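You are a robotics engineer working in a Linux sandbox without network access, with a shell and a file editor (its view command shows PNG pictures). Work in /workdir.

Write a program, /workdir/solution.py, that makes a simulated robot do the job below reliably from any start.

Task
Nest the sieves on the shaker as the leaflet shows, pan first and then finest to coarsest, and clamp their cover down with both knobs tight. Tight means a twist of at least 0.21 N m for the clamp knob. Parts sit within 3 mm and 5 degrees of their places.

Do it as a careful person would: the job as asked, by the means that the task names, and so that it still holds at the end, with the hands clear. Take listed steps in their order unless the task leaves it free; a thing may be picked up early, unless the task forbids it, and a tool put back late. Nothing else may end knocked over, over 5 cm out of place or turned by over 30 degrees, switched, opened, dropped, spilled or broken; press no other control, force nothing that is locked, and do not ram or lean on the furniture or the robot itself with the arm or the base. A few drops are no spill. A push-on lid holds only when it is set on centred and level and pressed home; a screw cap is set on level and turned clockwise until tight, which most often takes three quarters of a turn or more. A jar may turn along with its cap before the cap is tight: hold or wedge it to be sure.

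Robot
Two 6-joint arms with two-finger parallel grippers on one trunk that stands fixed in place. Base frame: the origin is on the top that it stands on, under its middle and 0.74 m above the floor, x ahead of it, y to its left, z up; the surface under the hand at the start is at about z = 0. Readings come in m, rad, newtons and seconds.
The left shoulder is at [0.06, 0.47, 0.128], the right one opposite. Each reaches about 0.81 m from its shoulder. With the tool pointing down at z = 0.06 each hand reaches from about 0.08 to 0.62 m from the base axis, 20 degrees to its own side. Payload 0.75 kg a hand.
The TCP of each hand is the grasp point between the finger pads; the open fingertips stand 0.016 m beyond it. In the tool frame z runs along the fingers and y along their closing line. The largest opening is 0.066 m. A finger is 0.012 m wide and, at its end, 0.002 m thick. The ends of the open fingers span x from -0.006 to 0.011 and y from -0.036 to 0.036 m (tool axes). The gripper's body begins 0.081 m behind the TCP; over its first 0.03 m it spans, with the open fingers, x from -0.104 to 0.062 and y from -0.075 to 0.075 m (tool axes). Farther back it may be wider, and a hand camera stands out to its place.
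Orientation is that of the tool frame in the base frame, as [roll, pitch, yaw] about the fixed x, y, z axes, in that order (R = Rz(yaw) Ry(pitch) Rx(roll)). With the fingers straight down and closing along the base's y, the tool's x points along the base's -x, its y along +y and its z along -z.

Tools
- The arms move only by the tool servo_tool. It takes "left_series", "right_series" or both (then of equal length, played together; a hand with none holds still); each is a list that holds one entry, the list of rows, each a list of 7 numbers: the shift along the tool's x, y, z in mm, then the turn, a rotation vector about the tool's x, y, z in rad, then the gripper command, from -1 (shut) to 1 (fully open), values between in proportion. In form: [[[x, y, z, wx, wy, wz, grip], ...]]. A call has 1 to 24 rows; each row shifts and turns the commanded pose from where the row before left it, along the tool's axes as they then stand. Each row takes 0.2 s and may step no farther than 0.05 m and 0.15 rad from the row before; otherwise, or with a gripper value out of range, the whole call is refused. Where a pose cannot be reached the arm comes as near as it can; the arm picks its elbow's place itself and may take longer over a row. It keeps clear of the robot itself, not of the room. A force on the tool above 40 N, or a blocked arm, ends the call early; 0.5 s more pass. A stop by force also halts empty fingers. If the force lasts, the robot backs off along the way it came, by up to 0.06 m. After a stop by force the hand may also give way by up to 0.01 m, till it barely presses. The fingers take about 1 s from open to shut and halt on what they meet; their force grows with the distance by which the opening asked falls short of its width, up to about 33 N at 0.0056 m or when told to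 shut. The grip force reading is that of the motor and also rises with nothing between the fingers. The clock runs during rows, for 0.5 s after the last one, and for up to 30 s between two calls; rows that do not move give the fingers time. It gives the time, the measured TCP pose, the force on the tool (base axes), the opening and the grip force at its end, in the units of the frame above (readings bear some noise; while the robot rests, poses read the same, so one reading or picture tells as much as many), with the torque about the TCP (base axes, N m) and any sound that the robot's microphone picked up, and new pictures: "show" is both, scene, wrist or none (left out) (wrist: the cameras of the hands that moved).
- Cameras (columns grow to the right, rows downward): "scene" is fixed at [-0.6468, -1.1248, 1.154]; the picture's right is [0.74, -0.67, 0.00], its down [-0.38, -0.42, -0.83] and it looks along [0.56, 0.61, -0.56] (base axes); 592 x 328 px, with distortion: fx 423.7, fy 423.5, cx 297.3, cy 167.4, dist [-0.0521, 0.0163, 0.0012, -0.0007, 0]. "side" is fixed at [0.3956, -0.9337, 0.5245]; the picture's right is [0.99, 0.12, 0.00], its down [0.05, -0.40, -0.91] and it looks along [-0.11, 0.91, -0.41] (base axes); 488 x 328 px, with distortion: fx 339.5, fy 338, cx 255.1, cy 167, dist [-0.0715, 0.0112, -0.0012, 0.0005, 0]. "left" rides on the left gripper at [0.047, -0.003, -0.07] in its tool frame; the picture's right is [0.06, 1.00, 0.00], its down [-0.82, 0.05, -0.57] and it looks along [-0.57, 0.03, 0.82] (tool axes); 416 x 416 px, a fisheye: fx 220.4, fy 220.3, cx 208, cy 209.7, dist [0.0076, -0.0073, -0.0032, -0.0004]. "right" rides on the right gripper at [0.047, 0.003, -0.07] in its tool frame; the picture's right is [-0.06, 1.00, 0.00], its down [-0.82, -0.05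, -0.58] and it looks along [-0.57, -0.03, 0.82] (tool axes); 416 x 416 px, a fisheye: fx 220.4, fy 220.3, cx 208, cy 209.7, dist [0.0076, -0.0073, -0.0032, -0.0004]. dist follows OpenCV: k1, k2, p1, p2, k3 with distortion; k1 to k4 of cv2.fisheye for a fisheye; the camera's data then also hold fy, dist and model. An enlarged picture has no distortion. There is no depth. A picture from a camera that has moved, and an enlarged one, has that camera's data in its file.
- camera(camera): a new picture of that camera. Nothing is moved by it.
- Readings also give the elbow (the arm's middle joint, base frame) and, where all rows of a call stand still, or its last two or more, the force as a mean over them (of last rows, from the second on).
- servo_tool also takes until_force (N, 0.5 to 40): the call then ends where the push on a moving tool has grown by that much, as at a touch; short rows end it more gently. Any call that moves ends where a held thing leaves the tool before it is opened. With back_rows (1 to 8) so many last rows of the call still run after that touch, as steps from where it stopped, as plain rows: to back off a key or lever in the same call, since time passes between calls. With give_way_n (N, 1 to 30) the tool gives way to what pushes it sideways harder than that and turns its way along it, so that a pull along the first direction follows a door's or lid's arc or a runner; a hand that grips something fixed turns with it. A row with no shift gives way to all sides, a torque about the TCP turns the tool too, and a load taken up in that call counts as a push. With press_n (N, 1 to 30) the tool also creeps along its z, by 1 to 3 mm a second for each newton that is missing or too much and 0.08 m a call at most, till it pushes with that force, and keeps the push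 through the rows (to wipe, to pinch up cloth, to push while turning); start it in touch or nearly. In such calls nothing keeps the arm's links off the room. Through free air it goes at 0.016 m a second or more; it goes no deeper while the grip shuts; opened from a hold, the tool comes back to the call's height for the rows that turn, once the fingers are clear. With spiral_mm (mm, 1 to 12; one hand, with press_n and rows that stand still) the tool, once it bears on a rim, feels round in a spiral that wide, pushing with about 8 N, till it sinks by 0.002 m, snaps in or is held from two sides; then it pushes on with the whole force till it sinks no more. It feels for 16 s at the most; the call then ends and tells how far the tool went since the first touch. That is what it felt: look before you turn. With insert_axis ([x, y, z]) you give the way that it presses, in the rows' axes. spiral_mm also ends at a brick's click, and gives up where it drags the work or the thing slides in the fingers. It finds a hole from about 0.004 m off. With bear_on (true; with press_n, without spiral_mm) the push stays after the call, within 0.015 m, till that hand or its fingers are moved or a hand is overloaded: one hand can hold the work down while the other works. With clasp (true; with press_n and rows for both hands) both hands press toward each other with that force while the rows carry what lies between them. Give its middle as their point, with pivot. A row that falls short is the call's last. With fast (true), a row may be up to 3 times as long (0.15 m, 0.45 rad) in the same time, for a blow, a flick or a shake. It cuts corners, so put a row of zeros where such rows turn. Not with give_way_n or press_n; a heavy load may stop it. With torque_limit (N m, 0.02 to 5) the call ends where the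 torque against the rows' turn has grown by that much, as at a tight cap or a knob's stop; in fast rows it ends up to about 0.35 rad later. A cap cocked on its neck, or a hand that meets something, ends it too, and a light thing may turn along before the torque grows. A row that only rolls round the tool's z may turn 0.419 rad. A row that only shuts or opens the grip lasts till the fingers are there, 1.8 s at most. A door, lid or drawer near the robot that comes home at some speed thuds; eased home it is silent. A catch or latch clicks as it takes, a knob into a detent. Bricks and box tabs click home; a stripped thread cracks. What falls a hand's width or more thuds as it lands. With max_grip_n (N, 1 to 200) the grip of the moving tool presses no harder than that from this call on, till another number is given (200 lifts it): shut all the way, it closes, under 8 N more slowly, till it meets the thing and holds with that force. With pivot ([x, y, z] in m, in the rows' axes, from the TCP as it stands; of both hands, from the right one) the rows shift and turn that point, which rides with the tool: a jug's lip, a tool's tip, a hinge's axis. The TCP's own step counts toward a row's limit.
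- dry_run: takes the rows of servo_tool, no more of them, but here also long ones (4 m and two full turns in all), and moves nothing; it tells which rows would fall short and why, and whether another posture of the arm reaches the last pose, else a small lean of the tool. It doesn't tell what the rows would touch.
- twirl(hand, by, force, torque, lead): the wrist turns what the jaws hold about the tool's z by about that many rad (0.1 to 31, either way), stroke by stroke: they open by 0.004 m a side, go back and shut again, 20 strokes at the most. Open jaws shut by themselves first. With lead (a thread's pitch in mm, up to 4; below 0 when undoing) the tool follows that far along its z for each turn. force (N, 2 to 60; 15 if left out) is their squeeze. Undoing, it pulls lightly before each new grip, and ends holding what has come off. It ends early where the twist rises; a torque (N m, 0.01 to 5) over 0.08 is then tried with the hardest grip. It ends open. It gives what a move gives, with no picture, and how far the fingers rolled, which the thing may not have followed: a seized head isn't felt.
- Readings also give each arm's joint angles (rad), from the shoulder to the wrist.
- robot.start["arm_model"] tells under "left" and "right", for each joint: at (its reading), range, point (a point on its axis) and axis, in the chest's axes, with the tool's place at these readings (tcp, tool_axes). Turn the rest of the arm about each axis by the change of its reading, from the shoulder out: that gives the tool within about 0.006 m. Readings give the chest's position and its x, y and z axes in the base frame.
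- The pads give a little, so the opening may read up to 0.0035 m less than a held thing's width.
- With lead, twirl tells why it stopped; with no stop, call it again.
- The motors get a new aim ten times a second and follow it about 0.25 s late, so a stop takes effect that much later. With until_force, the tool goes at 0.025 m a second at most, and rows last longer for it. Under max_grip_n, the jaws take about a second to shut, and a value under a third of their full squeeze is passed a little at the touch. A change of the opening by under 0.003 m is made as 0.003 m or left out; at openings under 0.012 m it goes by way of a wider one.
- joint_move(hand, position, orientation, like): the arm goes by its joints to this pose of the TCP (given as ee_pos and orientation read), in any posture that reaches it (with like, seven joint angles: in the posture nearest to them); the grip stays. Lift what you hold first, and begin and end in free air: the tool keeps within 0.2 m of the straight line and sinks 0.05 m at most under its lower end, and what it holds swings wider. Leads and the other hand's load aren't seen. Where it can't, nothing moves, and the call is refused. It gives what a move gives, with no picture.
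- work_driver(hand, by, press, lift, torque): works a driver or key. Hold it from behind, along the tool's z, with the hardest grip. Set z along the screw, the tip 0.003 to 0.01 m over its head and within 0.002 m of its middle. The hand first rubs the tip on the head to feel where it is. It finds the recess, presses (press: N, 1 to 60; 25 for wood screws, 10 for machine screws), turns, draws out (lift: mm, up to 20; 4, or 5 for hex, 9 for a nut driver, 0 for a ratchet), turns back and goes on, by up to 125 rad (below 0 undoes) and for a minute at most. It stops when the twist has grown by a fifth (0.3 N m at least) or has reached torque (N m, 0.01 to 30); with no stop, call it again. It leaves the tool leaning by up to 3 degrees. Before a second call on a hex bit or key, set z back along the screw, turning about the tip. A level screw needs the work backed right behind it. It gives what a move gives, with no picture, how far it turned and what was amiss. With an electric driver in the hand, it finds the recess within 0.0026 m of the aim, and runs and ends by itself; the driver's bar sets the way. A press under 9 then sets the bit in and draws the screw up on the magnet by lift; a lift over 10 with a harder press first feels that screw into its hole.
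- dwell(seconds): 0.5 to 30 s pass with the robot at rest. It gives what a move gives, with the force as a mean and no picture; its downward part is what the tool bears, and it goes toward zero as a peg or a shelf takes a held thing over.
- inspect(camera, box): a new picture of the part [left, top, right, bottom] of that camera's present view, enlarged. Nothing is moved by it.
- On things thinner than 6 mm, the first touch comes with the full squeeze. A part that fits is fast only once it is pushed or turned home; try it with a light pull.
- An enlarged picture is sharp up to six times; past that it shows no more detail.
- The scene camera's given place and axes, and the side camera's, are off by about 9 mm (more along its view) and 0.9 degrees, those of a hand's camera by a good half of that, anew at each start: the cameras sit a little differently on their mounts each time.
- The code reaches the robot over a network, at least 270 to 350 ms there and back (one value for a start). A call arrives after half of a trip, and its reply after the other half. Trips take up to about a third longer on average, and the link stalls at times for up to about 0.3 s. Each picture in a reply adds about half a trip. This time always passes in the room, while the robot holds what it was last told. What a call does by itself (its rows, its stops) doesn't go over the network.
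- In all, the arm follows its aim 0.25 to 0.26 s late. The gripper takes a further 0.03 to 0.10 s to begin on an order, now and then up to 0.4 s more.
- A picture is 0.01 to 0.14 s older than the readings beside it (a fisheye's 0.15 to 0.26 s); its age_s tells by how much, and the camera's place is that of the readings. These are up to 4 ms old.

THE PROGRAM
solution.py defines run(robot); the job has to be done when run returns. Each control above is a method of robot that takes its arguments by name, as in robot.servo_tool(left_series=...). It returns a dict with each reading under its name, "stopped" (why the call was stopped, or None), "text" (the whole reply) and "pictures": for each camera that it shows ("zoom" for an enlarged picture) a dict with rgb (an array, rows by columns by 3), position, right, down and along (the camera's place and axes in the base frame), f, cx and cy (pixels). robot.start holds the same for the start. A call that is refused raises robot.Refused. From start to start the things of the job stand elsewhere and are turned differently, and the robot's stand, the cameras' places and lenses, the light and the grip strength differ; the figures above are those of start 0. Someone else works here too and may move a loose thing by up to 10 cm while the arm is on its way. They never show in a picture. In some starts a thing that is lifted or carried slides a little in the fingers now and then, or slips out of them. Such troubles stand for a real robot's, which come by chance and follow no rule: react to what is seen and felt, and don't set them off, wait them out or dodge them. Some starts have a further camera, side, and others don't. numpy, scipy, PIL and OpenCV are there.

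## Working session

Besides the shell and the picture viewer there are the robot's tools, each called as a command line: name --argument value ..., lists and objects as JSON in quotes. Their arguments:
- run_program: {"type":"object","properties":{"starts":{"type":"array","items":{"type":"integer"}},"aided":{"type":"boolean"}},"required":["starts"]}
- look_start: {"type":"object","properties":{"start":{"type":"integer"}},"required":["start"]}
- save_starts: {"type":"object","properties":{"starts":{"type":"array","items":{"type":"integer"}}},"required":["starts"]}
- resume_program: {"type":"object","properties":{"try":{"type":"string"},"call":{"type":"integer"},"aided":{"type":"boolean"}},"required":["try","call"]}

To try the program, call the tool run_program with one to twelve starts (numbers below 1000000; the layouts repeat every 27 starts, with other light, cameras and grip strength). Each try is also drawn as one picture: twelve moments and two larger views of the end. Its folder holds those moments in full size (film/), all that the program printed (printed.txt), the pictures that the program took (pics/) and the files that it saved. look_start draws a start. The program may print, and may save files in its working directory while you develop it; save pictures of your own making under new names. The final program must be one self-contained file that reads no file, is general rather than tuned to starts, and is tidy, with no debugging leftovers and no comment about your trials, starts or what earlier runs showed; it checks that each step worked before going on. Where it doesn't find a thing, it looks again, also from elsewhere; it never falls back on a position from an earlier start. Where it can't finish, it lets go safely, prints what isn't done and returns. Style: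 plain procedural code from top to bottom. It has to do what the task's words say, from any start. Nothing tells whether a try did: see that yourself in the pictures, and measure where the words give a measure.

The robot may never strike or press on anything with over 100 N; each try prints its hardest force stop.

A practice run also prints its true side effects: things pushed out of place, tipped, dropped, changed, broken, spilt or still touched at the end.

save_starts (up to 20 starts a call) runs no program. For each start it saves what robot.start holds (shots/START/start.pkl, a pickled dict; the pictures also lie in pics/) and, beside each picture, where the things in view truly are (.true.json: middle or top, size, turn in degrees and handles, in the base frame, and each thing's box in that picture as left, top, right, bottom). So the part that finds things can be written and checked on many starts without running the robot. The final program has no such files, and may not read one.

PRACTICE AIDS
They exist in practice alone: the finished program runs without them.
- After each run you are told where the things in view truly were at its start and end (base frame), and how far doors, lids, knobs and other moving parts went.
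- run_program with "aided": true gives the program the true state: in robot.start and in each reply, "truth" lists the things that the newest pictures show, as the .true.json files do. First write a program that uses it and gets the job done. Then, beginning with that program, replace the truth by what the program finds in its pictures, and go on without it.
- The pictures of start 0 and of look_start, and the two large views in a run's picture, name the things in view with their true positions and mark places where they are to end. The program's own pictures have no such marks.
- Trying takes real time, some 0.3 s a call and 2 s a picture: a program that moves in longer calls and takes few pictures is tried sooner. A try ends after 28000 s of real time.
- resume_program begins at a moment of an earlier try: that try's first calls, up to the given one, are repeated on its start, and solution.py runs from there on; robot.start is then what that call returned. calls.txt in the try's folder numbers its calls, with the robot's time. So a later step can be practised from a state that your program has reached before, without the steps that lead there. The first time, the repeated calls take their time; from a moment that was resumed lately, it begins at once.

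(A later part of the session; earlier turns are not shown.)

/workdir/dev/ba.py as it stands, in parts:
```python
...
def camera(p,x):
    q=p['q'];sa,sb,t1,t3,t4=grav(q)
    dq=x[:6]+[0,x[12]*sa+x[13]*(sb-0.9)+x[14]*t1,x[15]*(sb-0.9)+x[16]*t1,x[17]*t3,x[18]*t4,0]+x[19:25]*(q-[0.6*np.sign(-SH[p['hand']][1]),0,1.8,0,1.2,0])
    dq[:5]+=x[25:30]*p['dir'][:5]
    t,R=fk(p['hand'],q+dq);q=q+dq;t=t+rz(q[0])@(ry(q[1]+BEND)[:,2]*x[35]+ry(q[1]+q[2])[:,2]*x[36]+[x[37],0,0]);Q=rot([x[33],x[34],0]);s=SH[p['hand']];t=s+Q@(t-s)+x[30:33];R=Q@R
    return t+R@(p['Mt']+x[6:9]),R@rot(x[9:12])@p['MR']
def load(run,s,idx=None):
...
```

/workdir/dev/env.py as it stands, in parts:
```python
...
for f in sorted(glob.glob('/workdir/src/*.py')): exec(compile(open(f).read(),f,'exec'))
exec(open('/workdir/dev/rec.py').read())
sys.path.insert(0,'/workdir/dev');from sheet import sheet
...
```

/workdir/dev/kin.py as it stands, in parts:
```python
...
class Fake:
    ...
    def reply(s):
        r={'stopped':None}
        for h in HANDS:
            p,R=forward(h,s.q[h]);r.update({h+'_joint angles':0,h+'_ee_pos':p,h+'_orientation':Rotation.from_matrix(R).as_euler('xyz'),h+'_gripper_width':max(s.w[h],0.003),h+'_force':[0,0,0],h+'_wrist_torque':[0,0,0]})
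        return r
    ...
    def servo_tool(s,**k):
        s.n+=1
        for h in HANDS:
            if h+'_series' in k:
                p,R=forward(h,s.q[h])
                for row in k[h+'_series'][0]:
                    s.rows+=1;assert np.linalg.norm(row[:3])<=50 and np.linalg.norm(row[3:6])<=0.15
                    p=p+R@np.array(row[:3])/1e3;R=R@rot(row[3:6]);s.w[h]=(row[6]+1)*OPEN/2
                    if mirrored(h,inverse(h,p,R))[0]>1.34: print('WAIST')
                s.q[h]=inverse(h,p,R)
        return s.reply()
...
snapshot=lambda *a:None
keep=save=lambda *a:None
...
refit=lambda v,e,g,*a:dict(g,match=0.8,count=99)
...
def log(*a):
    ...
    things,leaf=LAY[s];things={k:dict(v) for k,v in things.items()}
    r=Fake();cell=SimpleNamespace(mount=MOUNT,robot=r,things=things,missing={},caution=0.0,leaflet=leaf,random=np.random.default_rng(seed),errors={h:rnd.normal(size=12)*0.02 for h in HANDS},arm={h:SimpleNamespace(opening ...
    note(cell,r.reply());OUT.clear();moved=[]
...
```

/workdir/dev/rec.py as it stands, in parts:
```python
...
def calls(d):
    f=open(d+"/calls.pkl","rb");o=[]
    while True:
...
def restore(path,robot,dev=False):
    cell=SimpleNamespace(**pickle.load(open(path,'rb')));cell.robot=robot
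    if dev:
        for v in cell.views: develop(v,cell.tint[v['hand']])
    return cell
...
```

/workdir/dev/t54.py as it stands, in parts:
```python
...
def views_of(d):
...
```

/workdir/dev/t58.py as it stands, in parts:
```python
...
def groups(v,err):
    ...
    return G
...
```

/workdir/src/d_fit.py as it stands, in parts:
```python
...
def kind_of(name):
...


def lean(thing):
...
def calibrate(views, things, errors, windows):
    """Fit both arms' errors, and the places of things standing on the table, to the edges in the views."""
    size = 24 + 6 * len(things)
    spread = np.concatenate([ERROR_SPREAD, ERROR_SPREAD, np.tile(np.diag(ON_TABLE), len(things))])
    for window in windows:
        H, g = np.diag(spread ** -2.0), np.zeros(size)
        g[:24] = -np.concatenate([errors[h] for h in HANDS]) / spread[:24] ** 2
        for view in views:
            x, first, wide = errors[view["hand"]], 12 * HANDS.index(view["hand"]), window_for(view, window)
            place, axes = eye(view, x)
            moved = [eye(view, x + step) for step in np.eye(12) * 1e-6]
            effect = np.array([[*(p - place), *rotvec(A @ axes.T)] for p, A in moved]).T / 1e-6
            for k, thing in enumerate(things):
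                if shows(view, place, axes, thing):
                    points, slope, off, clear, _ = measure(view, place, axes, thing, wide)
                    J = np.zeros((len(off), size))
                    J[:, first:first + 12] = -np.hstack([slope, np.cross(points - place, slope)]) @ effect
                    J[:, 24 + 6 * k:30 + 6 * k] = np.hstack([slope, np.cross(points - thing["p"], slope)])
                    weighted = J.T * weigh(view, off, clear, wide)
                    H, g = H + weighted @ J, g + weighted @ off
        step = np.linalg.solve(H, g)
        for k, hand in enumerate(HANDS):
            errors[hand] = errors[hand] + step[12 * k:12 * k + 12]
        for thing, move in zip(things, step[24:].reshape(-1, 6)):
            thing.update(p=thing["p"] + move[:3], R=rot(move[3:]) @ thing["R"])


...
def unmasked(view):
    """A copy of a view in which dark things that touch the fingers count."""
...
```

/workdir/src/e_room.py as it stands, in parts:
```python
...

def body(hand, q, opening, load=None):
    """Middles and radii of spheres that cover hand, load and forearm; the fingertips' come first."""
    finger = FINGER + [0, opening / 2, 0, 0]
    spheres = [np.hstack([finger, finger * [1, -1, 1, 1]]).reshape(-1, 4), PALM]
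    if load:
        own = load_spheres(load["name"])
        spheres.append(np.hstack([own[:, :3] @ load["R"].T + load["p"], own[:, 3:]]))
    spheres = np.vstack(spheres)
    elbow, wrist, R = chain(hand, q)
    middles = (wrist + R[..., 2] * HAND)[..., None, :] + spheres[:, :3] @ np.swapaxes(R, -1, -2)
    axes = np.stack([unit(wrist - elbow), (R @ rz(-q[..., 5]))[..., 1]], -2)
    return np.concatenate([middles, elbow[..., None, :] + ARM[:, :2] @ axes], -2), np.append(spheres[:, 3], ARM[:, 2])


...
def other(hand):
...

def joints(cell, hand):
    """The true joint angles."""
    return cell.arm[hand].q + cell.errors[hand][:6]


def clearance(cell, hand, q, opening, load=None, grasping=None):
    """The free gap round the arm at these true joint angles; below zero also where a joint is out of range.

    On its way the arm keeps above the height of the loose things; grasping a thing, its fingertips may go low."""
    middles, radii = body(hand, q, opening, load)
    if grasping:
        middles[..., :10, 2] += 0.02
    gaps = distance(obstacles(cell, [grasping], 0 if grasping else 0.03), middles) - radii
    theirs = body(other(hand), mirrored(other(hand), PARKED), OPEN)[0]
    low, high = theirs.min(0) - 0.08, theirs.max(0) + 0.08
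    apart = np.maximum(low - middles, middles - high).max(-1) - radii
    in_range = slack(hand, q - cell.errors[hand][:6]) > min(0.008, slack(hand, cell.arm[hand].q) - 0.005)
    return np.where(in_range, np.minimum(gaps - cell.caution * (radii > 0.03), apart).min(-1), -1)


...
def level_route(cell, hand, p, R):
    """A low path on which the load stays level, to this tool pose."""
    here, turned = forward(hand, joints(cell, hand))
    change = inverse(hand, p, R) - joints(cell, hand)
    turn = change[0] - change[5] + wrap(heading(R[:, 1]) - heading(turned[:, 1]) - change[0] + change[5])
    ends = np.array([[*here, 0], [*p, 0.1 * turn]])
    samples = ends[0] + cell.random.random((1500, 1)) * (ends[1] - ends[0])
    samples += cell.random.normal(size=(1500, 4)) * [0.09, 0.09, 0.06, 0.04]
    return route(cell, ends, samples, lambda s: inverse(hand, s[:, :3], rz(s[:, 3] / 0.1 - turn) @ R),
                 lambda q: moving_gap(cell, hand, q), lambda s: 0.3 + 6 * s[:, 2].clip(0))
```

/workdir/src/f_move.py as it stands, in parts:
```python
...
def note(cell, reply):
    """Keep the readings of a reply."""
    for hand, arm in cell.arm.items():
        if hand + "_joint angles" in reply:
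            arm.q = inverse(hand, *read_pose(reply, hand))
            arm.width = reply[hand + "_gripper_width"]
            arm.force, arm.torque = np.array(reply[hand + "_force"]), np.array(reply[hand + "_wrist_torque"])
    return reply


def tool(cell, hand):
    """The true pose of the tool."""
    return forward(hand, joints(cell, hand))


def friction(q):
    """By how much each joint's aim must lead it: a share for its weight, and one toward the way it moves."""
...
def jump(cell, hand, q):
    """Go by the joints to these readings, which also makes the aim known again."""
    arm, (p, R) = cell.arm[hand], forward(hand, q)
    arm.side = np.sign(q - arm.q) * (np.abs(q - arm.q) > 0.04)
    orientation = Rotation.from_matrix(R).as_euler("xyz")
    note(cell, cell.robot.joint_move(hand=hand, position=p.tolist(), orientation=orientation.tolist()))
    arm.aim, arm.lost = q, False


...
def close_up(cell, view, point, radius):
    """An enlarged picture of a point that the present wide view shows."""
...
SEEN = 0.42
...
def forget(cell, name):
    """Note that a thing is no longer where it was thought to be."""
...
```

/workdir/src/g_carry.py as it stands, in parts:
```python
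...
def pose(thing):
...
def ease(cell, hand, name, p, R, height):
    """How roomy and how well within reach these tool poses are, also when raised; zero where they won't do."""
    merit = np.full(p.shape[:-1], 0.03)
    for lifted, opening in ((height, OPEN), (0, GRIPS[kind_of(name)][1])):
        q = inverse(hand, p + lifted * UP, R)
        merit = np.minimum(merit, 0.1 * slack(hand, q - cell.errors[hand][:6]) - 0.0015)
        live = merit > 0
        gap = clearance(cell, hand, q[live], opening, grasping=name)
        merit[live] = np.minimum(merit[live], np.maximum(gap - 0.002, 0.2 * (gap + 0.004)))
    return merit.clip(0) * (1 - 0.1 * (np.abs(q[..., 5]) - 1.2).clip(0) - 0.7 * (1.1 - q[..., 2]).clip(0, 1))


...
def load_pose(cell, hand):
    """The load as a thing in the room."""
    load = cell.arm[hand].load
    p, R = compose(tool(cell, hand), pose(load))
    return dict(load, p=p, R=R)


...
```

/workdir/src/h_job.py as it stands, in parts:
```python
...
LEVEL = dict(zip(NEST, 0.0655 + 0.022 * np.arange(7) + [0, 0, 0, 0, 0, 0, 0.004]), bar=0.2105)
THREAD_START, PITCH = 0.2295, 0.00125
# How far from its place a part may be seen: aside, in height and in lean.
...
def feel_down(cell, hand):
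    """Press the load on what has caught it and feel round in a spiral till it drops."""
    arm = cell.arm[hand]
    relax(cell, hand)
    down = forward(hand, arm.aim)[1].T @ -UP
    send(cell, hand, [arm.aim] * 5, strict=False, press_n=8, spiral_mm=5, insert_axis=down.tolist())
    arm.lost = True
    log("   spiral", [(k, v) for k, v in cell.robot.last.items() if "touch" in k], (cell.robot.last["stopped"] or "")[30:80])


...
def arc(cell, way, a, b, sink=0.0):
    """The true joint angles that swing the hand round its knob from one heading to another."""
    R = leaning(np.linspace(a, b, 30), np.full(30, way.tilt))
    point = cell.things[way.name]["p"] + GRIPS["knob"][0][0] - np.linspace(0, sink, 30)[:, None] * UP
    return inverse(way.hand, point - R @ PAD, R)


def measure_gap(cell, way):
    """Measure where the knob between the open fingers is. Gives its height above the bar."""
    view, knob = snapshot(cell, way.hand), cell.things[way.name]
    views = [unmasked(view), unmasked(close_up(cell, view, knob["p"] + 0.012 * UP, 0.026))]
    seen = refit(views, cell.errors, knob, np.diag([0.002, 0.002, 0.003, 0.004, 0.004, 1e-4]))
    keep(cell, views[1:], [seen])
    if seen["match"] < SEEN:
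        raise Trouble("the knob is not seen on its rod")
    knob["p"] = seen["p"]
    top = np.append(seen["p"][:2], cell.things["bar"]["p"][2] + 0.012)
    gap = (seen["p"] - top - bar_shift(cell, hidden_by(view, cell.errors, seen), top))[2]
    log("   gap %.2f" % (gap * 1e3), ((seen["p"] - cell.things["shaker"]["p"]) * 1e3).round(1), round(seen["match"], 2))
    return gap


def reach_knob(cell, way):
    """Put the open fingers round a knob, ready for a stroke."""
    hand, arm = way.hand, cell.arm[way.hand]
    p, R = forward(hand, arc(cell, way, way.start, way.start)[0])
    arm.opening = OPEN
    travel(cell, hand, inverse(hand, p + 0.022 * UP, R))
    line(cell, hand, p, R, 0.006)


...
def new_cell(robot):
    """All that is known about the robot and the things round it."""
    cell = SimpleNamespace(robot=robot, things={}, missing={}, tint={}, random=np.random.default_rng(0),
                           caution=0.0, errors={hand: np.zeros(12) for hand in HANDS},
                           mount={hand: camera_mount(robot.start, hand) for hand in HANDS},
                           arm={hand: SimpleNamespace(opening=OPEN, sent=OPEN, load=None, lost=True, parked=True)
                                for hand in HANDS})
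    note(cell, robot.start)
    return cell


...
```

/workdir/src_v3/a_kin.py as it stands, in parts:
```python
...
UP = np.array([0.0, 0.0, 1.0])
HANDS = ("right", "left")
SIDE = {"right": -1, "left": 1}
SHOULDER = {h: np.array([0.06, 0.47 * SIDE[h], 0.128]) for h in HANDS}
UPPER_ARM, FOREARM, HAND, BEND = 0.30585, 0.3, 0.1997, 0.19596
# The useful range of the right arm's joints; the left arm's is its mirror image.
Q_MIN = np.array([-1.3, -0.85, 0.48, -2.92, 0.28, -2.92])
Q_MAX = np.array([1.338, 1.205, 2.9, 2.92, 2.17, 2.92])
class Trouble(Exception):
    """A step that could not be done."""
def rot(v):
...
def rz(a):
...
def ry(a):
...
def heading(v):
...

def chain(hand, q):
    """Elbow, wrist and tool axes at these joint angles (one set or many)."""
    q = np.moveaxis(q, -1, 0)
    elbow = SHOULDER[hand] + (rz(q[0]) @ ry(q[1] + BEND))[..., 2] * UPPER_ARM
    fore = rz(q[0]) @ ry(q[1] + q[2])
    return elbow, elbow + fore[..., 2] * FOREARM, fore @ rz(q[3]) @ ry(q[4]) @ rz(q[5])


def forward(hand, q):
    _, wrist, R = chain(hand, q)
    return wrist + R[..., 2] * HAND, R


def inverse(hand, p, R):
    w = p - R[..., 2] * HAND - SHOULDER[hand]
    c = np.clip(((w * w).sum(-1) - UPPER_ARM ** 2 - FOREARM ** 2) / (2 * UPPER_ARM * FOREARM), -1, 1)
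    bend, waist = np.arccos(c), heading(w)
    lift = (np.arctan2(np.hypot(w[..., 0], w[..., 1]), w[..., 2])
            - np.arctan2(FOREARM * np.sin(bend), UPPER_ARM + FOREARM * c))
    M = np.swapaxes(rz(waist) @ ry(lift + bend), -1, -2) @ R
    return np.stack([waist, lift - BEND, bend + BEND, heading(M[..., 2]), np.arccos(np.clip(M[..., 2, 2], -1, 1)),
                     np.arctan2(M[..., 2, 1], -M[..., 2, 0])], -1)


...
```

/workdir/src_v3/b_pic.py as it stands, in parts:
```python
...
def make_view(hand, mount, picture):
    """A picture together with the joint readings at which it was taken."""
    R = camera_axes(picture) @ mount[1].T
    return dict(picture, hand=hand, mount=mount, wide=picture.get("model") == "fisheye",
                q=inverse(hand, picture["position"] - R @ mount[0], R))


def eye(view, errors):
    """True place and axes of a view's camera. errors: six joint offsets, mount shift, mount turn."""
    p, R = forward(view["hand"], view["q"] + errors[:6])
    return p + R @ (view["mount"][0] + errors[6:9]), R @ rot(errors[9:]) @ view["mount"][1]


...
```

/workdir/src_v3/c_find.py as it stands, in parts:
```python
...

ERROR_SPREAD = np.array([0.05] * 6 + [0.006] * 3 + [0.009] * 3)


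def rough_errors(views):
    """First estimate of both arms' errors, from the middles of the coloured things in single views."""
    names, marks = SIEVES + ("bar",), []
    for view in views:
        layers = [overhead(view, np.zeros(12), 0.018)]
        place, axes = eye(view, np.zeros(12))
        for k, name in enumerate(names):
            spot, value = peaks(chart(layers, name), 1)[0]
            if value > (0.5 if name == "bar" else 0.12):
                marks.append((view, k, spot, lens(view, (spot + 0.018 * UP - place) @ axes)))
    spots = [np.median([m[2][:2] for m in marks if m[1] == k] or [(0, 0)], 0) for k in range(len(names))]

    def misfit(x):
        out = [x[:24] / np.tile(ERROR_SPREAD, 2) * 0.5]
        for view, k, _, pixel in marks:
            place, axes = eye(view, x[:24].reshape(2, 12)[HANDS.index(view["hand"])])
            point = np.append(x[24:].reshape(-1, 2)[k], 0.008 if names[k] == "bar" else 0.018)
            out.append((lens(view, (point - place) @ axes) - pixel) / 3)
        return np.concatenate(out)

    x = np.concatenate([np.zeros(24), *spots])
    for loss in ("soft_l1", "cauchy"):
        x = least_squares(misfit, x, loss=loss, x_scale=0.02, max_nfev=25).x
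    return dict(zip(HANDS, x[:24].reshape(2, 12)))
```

```bash
cd /workdir && cp -r src src_v4 && python - <<'EOF'
import re
def sub(f,*pairs):
    s=open(f).read()
    for a,b in pairs:
        assert a in s,(f,a)
        s=s.replace(a,b)
    open(f,'w').write(s)
sub('src/a_kin.py',
('''SHOULDER = {h: np.array([0.06, 0.47 * SIDE[h], 0.128]) for h in HANDS}
''','''SHOULDER = {h: np.array([0.06, 0.47 * SIDE[h], 0.128]) for h in HANDS}
# The pose of each arm's root as the readings have it.
AS_READ = {h: (SHOULDER[h], np.eye(3)) for h in HANDS}
'''),
('''def chain(hand, q):
    """Elbow, wrist and tool axes at these joint angles (one set or many)."""
    q = np.moveaxis(q, -1, 0)
    elbow = SHOULDER[hand] + (rz(q[0]) @ ry(q[1] + BEND))[..., 2] * UPPER_ARM
    fore = rz(q[0]) @ ry(q[1] + q[2])''','''def chain(root, q):
    """Elbow, wrist and tool axes of the arm with this root at these joint angles (one set or many)."""
    q = np.moveaxis(q, -1, 0)
    waist = root[1] @ rz(q[0])
    elbow, fore = root[0] + (waist @ ry(q[1] + BEND))[..., 2] * UPPER_ARM, waist @ ry(q[1] + q[2])'''),
('''def forward(hand, q):
    _, wrist, R = chain(hand, q)''','''def forward(root, q):
    _, wrist, R = chain(root, q)'''),
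('''def inverse(hand, p, R):
    w = p - R[..., 2] * HAND - SHOULDER[hand]''','''def inverse(root, p, R):
    w = (p - R[..., 2] * HAND - root[0]) @ root[1]'''),
('np.swapaxes(rz(waist) @ ry(lift + bend), -1, -2)','np.swapaxes(root[1] @ rz(waist) @ ry(lift + bend), -1, -2)'))
sub('src/b_pic.py',
('q=inverse(hand, picture','q=inverse(AS_READ[hand], picture'),
('''def eye(view, errors):
    """True place and axes of a view's camera. errors: six joint offsets, mount shift, mount turn."""
    p, R = forward(view["hand"], view["q"] + errors[:6])
    return p + R @ (view["mount"][0] + errors[6:9]), R @ rot(errors[9:]) @ view["mount"][1]
''','''# The likely errors of an arm: six joint offsets, shift and turn of its camera, shift and lean of its root.
ERROR_SPREAD = np.array([0.05] * 6 + [0.006] * 3 + [0.009] * 3 + [0.002] * 3 + [0.0035] * 2)
ERRORS = len(ERROR_SPREAD)


def true_root(hand, errors):
    return SHOULDER[hand] + errors[12:15], rot([*errors[15:], 0])


def eye(view, errors):
    """True place and axes of a view's camera."""
    p, R = forward(true_root(view["hand"], errors), view["q"] + errors[:6])
    return p + R @ (view["mount"][0] + errors[6:9]), R @ rot(errors[9:12]) @ view["mount"][1]
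'''))
sub('src/c_find.py',
('''ERROR_SPREAD = np.array([0.05] * 6 + [0.006] * 3 + [0.009] * 3)


''',''),
('np.zeros(12)','np.zeros(ERRORS)'),
('''        out = [x[:24] / np.tile(ERROR_SPREAD, 2) * 0.5]
''','''        errors, middles = x[:2 * ERRORS].reshape(2, -1), x[2 * ERRORS:].reshape(-1, 2)
        out = list(errors / ERROR_SPREAD * 0.5)
'''),
('x[:24].reshape(2, 12)[HANDS.index(view["hand"])]','errors[HANDS.index(view["hand"])]'),
('x[24:].reshape(-1, 2)[k]','middles[k]'),
('np.zeros(24), *spots','np.zeros(2 * ERRORS), *spots'),
('x[:24].reshape(2, 12)))','x[:2 * ERRORS].reshape(2, -1)))'))
sub('src/d_fit.py',
('''    size = 24 + 6 * len(things)
''',''),
('''        H, g = np.diag(spread ** -2.0), np.zeros(size)
        g[:24] = -np.concatenate([errors[h] for h in HANDS]) / spread[:24] ** 2
''','''        H = np.diag(spread ** -2.0)
        g = -H @ np.concatenate([*(errors[h] for h in HANDS), np.zeros(6 * len(things))])
'''),
('12 * HANDS.index','ERRORS * HANDS.index'),('np.eye(12)','np.eye(ERRORS)'),
('''                    J = np.zeros((len(off), size))
                    J[:, first:first + 12]''','''                    J, own = np.zeros((len(off), len(g))), 2 * ERRORS + 6 * k
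                    J[:, first:first + ERRORS]'''),
('J[:, 24 + 6 * k:30 + 6 * k]','J[:, own:own + 6]'),
('''        for k, hand in enumerate(HANDS):
            errors[hand] = errors[hand] + step[12 * k:12 * k + 12]
''','''        for hand, change in zip(HANDS, step[:2 * ERRORS].reshape(2, -1)):
            errors[hand] = errors[hand] + change
'''),('step[24:]','step[2 * ERRORS:]'))
sub('src/e_room.py',
('def body(hand, q,','def body(root, q,'),('chain(hand, q)','chain(root, q)'),
('''def joints(cell, hand):''','''def root_of(cell, hand):
    return true_root(hand, cell.errors[hand])


def posture(cell, hand, p, R):
    """The true joint angles that bring the tool to a pose."""
    return inverse(root_of(cell, hand), p, R)


def joints(cell, hand):'''),
('''    return cell.arm[hand].q + cell.errors[hand][:6]
''','''    return cell.arm[hand].q + cell.errors[hand][:6]


def tool(cell, hand):
    """The true pose of the tool."""
    return forward(root_of(cell, hand), joints(cell, hand))
'''),
('body(hand, q, opening, load)','body(root_of(cell, hand), q, opening, load)'),
('body(other(hand), mirrored','body(AS_READ[other(hand)], mirrored'),
('forward(hand, joints(cell, hand))\n    change','tool(cell, hand)\n    change'),
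('inverse(hand, ','posture(cell, hand, '))
sub('src/f_move.py',
('''def tool(cell, hand):
    """The true pose of the tool."""
    return forward(hand, joints(cell, hand))


''',''),
('inverse(hand, *read_pose','inverse(AS_READ[hand], *read_pose'),
('forward(hand, q)\n        off','forward(root_of(cell, hand), q)\n        off'),
('forward(hand, ','forward(AS_READ[hand], '),
('inverse(hand, ','posture(cell, hand, '))
sub('src/g_carry.py',('inverse(hand, ','posture(cell, hand, '))
sub('src/h_job.py',
('forward(hand, arm.aim)','forward(AS_READ[hand], arm.aim)'),
('inverse(way.hand, ','posture(cell, way.hand, '),
('forward(hand, arc(','forward(root_of(cell, hand), arc('),
('inverse(hand, ','posture(cell, hand, '),
('np.zeros(12)','np.zeros(ERRORS)'))
s=open('src/h_job.py').read()
i=s.index('def measure_gap');j=s.index('def reach_knob')
s=s[:i]+'''def measure_gap(cell, way):
    """Measure where the knob between the open fingers is. Gives how far it has yet to go down to the level bar."""
    view, knob = snapshot(cell, way.hand), cell.things[way.name]
    views = [unmasked(view), unmasked(close_up(cell, view, knob["p"] + 0.012 * UP, 0.026))]
    seen = refit(views, cell.errors, knob, np.diag([0.002, 0.002, 0.003, 0.004, 0.004, 1e-4]))
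    keep(cell, views[1:], [seen])
    log("   gap %.2f" % ((seen["p"][2] - KNOB_DOWN) * 1e3), ((seen["p"] - cell.things["shaker"]["p"]) * 1e3).round(1), round(seen["match"], 2))
    if seen["match"] < SEEN:
        forget(cell, way.name)
        raise Trouble("the knob is not seen on its rod")
    knob["p"] = seen["p"]
    return seen["p"][2] - KNOB_DOWN


'''+s[j:]
s=s.replace('THREAD_START, PITCH = 0.2295, 0.00125','THREAD_START, KNOB_DOWN, PITCH = 0.23, 0.2225, 0.00125')
open('src/h_job.py','w').write(s)
sub('dev/rec.py',("cell.robot=robot\n","cell.robot=robot\n    cell.caution=getattr(cell,'caution',0.0);cell.errors={h:np.append(e,np.zeros(ERRORS-len(e))) for h,e in cell.errors.items()}\n"))
k=open('dev/kin.py').read()
k=k.replace('forward(h,','forward(AS_READ[h],').replace('inverse(h,','inverse(AS_READ[h],').replace('inverse(hand,','inverse(AS_READ[hand],').replace('rnd.normal(size=12)*0.02','rnd.normal(size=ERRORS)*ERROR_SPREAD*0.4')
open('dev/kin.py','w').write(k)
EOF
grep -n "forward(\|inverse(" src/*.py | grep -v "def " | cut -c1-150; cat > dev/t59.py <<'EOF'
# recalibrate stored runs with the present code and test on the later pictures
exec(open('/workdir/dev/t54.py').read().split("if __name__")[0])
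import re
out=[]
for d in sys.argv[1:]:
    cell,V=views_of(d);C=calls(d);old=dict(cell.errors);t0=time.process_time()
    calibrate(V,list(cell.things.values()),cell.errors,[2,1.5,1.2,1,1,1]);sh=cell.things['shaker'];E=[]
    tsh=np.array([min((.335,.385,.435),key=lambda v:abs(v-sh['p'][0])),min((-.06,-.01,.04,.09),key=lambda v:abs(v-sh['p'][1])),0])
    for m in re.finditer(r'k (\d+) call (\d+)',open(d+'/log.txt').read()):
        k,c=map(int,m.groups());v,th,err,tint=pickle.load(open(f'{d}/k{k:03d}.pkl','rb'));t=th[0]
        if t['p'][2]<0.06 or lean(t)>0.04 or t['match']<0.6 or (t['name']=='bar' and t['p'][2]<0.24): continue
        mid=t['p']+UP*{'bar':0.006,'knob':0.0105,'cover':0.0145}.get(kind_of(t['name']),0.015)
        p0,A0=eye(v,old[v['hand']]);p1,A1=eye(v,cell.errors[v['hand']]);mid=p1+A1@A0.T@(mid-p0)
        tr=[np.array(x['centre']) for x in C[c][2].get('truth') or [] if kind_of(t['name']) in x['name']]
        if tr:
            e=min((x-tsh-(mid-sh['p']) for x in tr),key=np.linalg.norm)
            if np.linalg.norm(e)<0.009: E.append(e*1e3);(t['name']=='bar') and print('   bar',e*1e3,end='')
    E=np.array(E);print(d,'%.1f'%np.sqrt((E[:,:2]**2).sum(1).mean()),E.mean(0).round(1),'yaw %.2f'%np.degrees(heading(sh['R'][:,0])),flush=True)
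EOF
(OMP_NUM_THREADS=1 python dev/t59.py runs/031_start{12,13,15,17,2,24} > /tmp/a.txt & OMP_NUM_THREADS=1 python dev/t59.py runs/031_start{26,4} runs/029_start{3,8,9,19} > /tmp/b.txt; wait; cat /tmp/a.txt /tmp/b.txt)
```

```text
src/b_pic.py:29:                q=inverse(AS_READ[hand], picture["position"] - R @ mount[0], R))
src/b_pic.py:43:    p, R = forward(true_root(view["hand"], errors), view["q"] + errors[:6])
src/e_room.py:89:    return inverse(root_of(cell, hand), p, R)
src/e_room.py:99:    return forward(root_of(cell, hand), joints(cell, hand))
src/f_move.py:7:            arm.q = inverse(AS_READ[hand], *read_pose(reply, hand))
src/f_move.py:24:        (p0, R0), (p1, R1) = forward(AS_READ[hand], a), forward(AS_READ[hand], b)
src/f_move.py:36:    p0, R0 = forward(AS_READ[hand], arm.aim)
src/f_move.py:37:    for p, R in zip(*forward(AS_READ[hand], np.array(aims))):
src/f_move.py:57:    arm, (p, R) = cell.arm[hand], forward(AS_READ[hand], q)
src/f_move.py:80:        p, R = forward(AS_READ[hand], leg)
src/f_move.py:119:        at, turned = forward(root_of(cell, hand), q)
src/h_job.py:80:    down = forward(AS_READ[hand], arm.aim)[1].T @ -UP
src/h_job.py:189:    p, R = forward(root_of(cell, hand), arc(cell, way, way.start, way.start)[0])
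   bar [-0.8798 -1.5974  1.7126]runs/031_start12 0.9 [-0.4  0.2  0.5] yaw 0.47
   bar [ 0.4566 -0.4721  0.9219]runs/031_start13 0.8 [ 0.2 -0.3  0.3] yaw -0.03
   bar [-0.2453 -0.3086  0.946 ]runs/031_start15 1.0 [ 0.2 -0.6  0.4] yaw 0.29
   bar [-0.1137 -0.1978  0.6233]   bar [-0.6671 -0.4572  0.2349]runs/031_start17 1.2 [-0.4 -0.4  0.4] yaw 0.32
   bar [ 0.3368 -0.5165  0.541 ]runs/031_start2 1.0 [-0.1 -0.2  0.3] yaw -0.01
   bar [ 0.158   0.35   -0.1977]runs/031_start24 1.1 [-0.4 -0.1  0.5] yaw 0.60
   bar [ 1.0034 -0.5924  1.1314]runs/031_start26 0.8 [ 0.1 -0.3  0.3] yaw -0.16
   bar [ 0.6091  0.863  -0.1929]runs/031_start4 1.1 [ 0.1 -0.1  0.4] yaw 0.42
   bar [0.4399 0.2628 1.1607]runs/029_start3 1.3 [0.1 0.3 0.6] yaw -0.62
   bar [-0.3221  0.1873  0.0871]runs/029_start8 0.9 [ 0.  -0.2  0.2] yaw -0.61
   bar [ 0.2287  0.1436 -0.052 ]runs/029_start9 1.1 [0.1 0.3 0.1] yaw -0.25
   bar [0.0022 0.1152 0.5625]   bar [-0.3973  0.2616  0.4166]   bar [-0.3853 -0.0535  0.899 ]   bar [-0.269  -0.0833  0.5393]   bar [-0.4025 -0.2519  0.1681]runs/029_start19 0.9 [-0.1  0.   0.6] yaw 0.63
```

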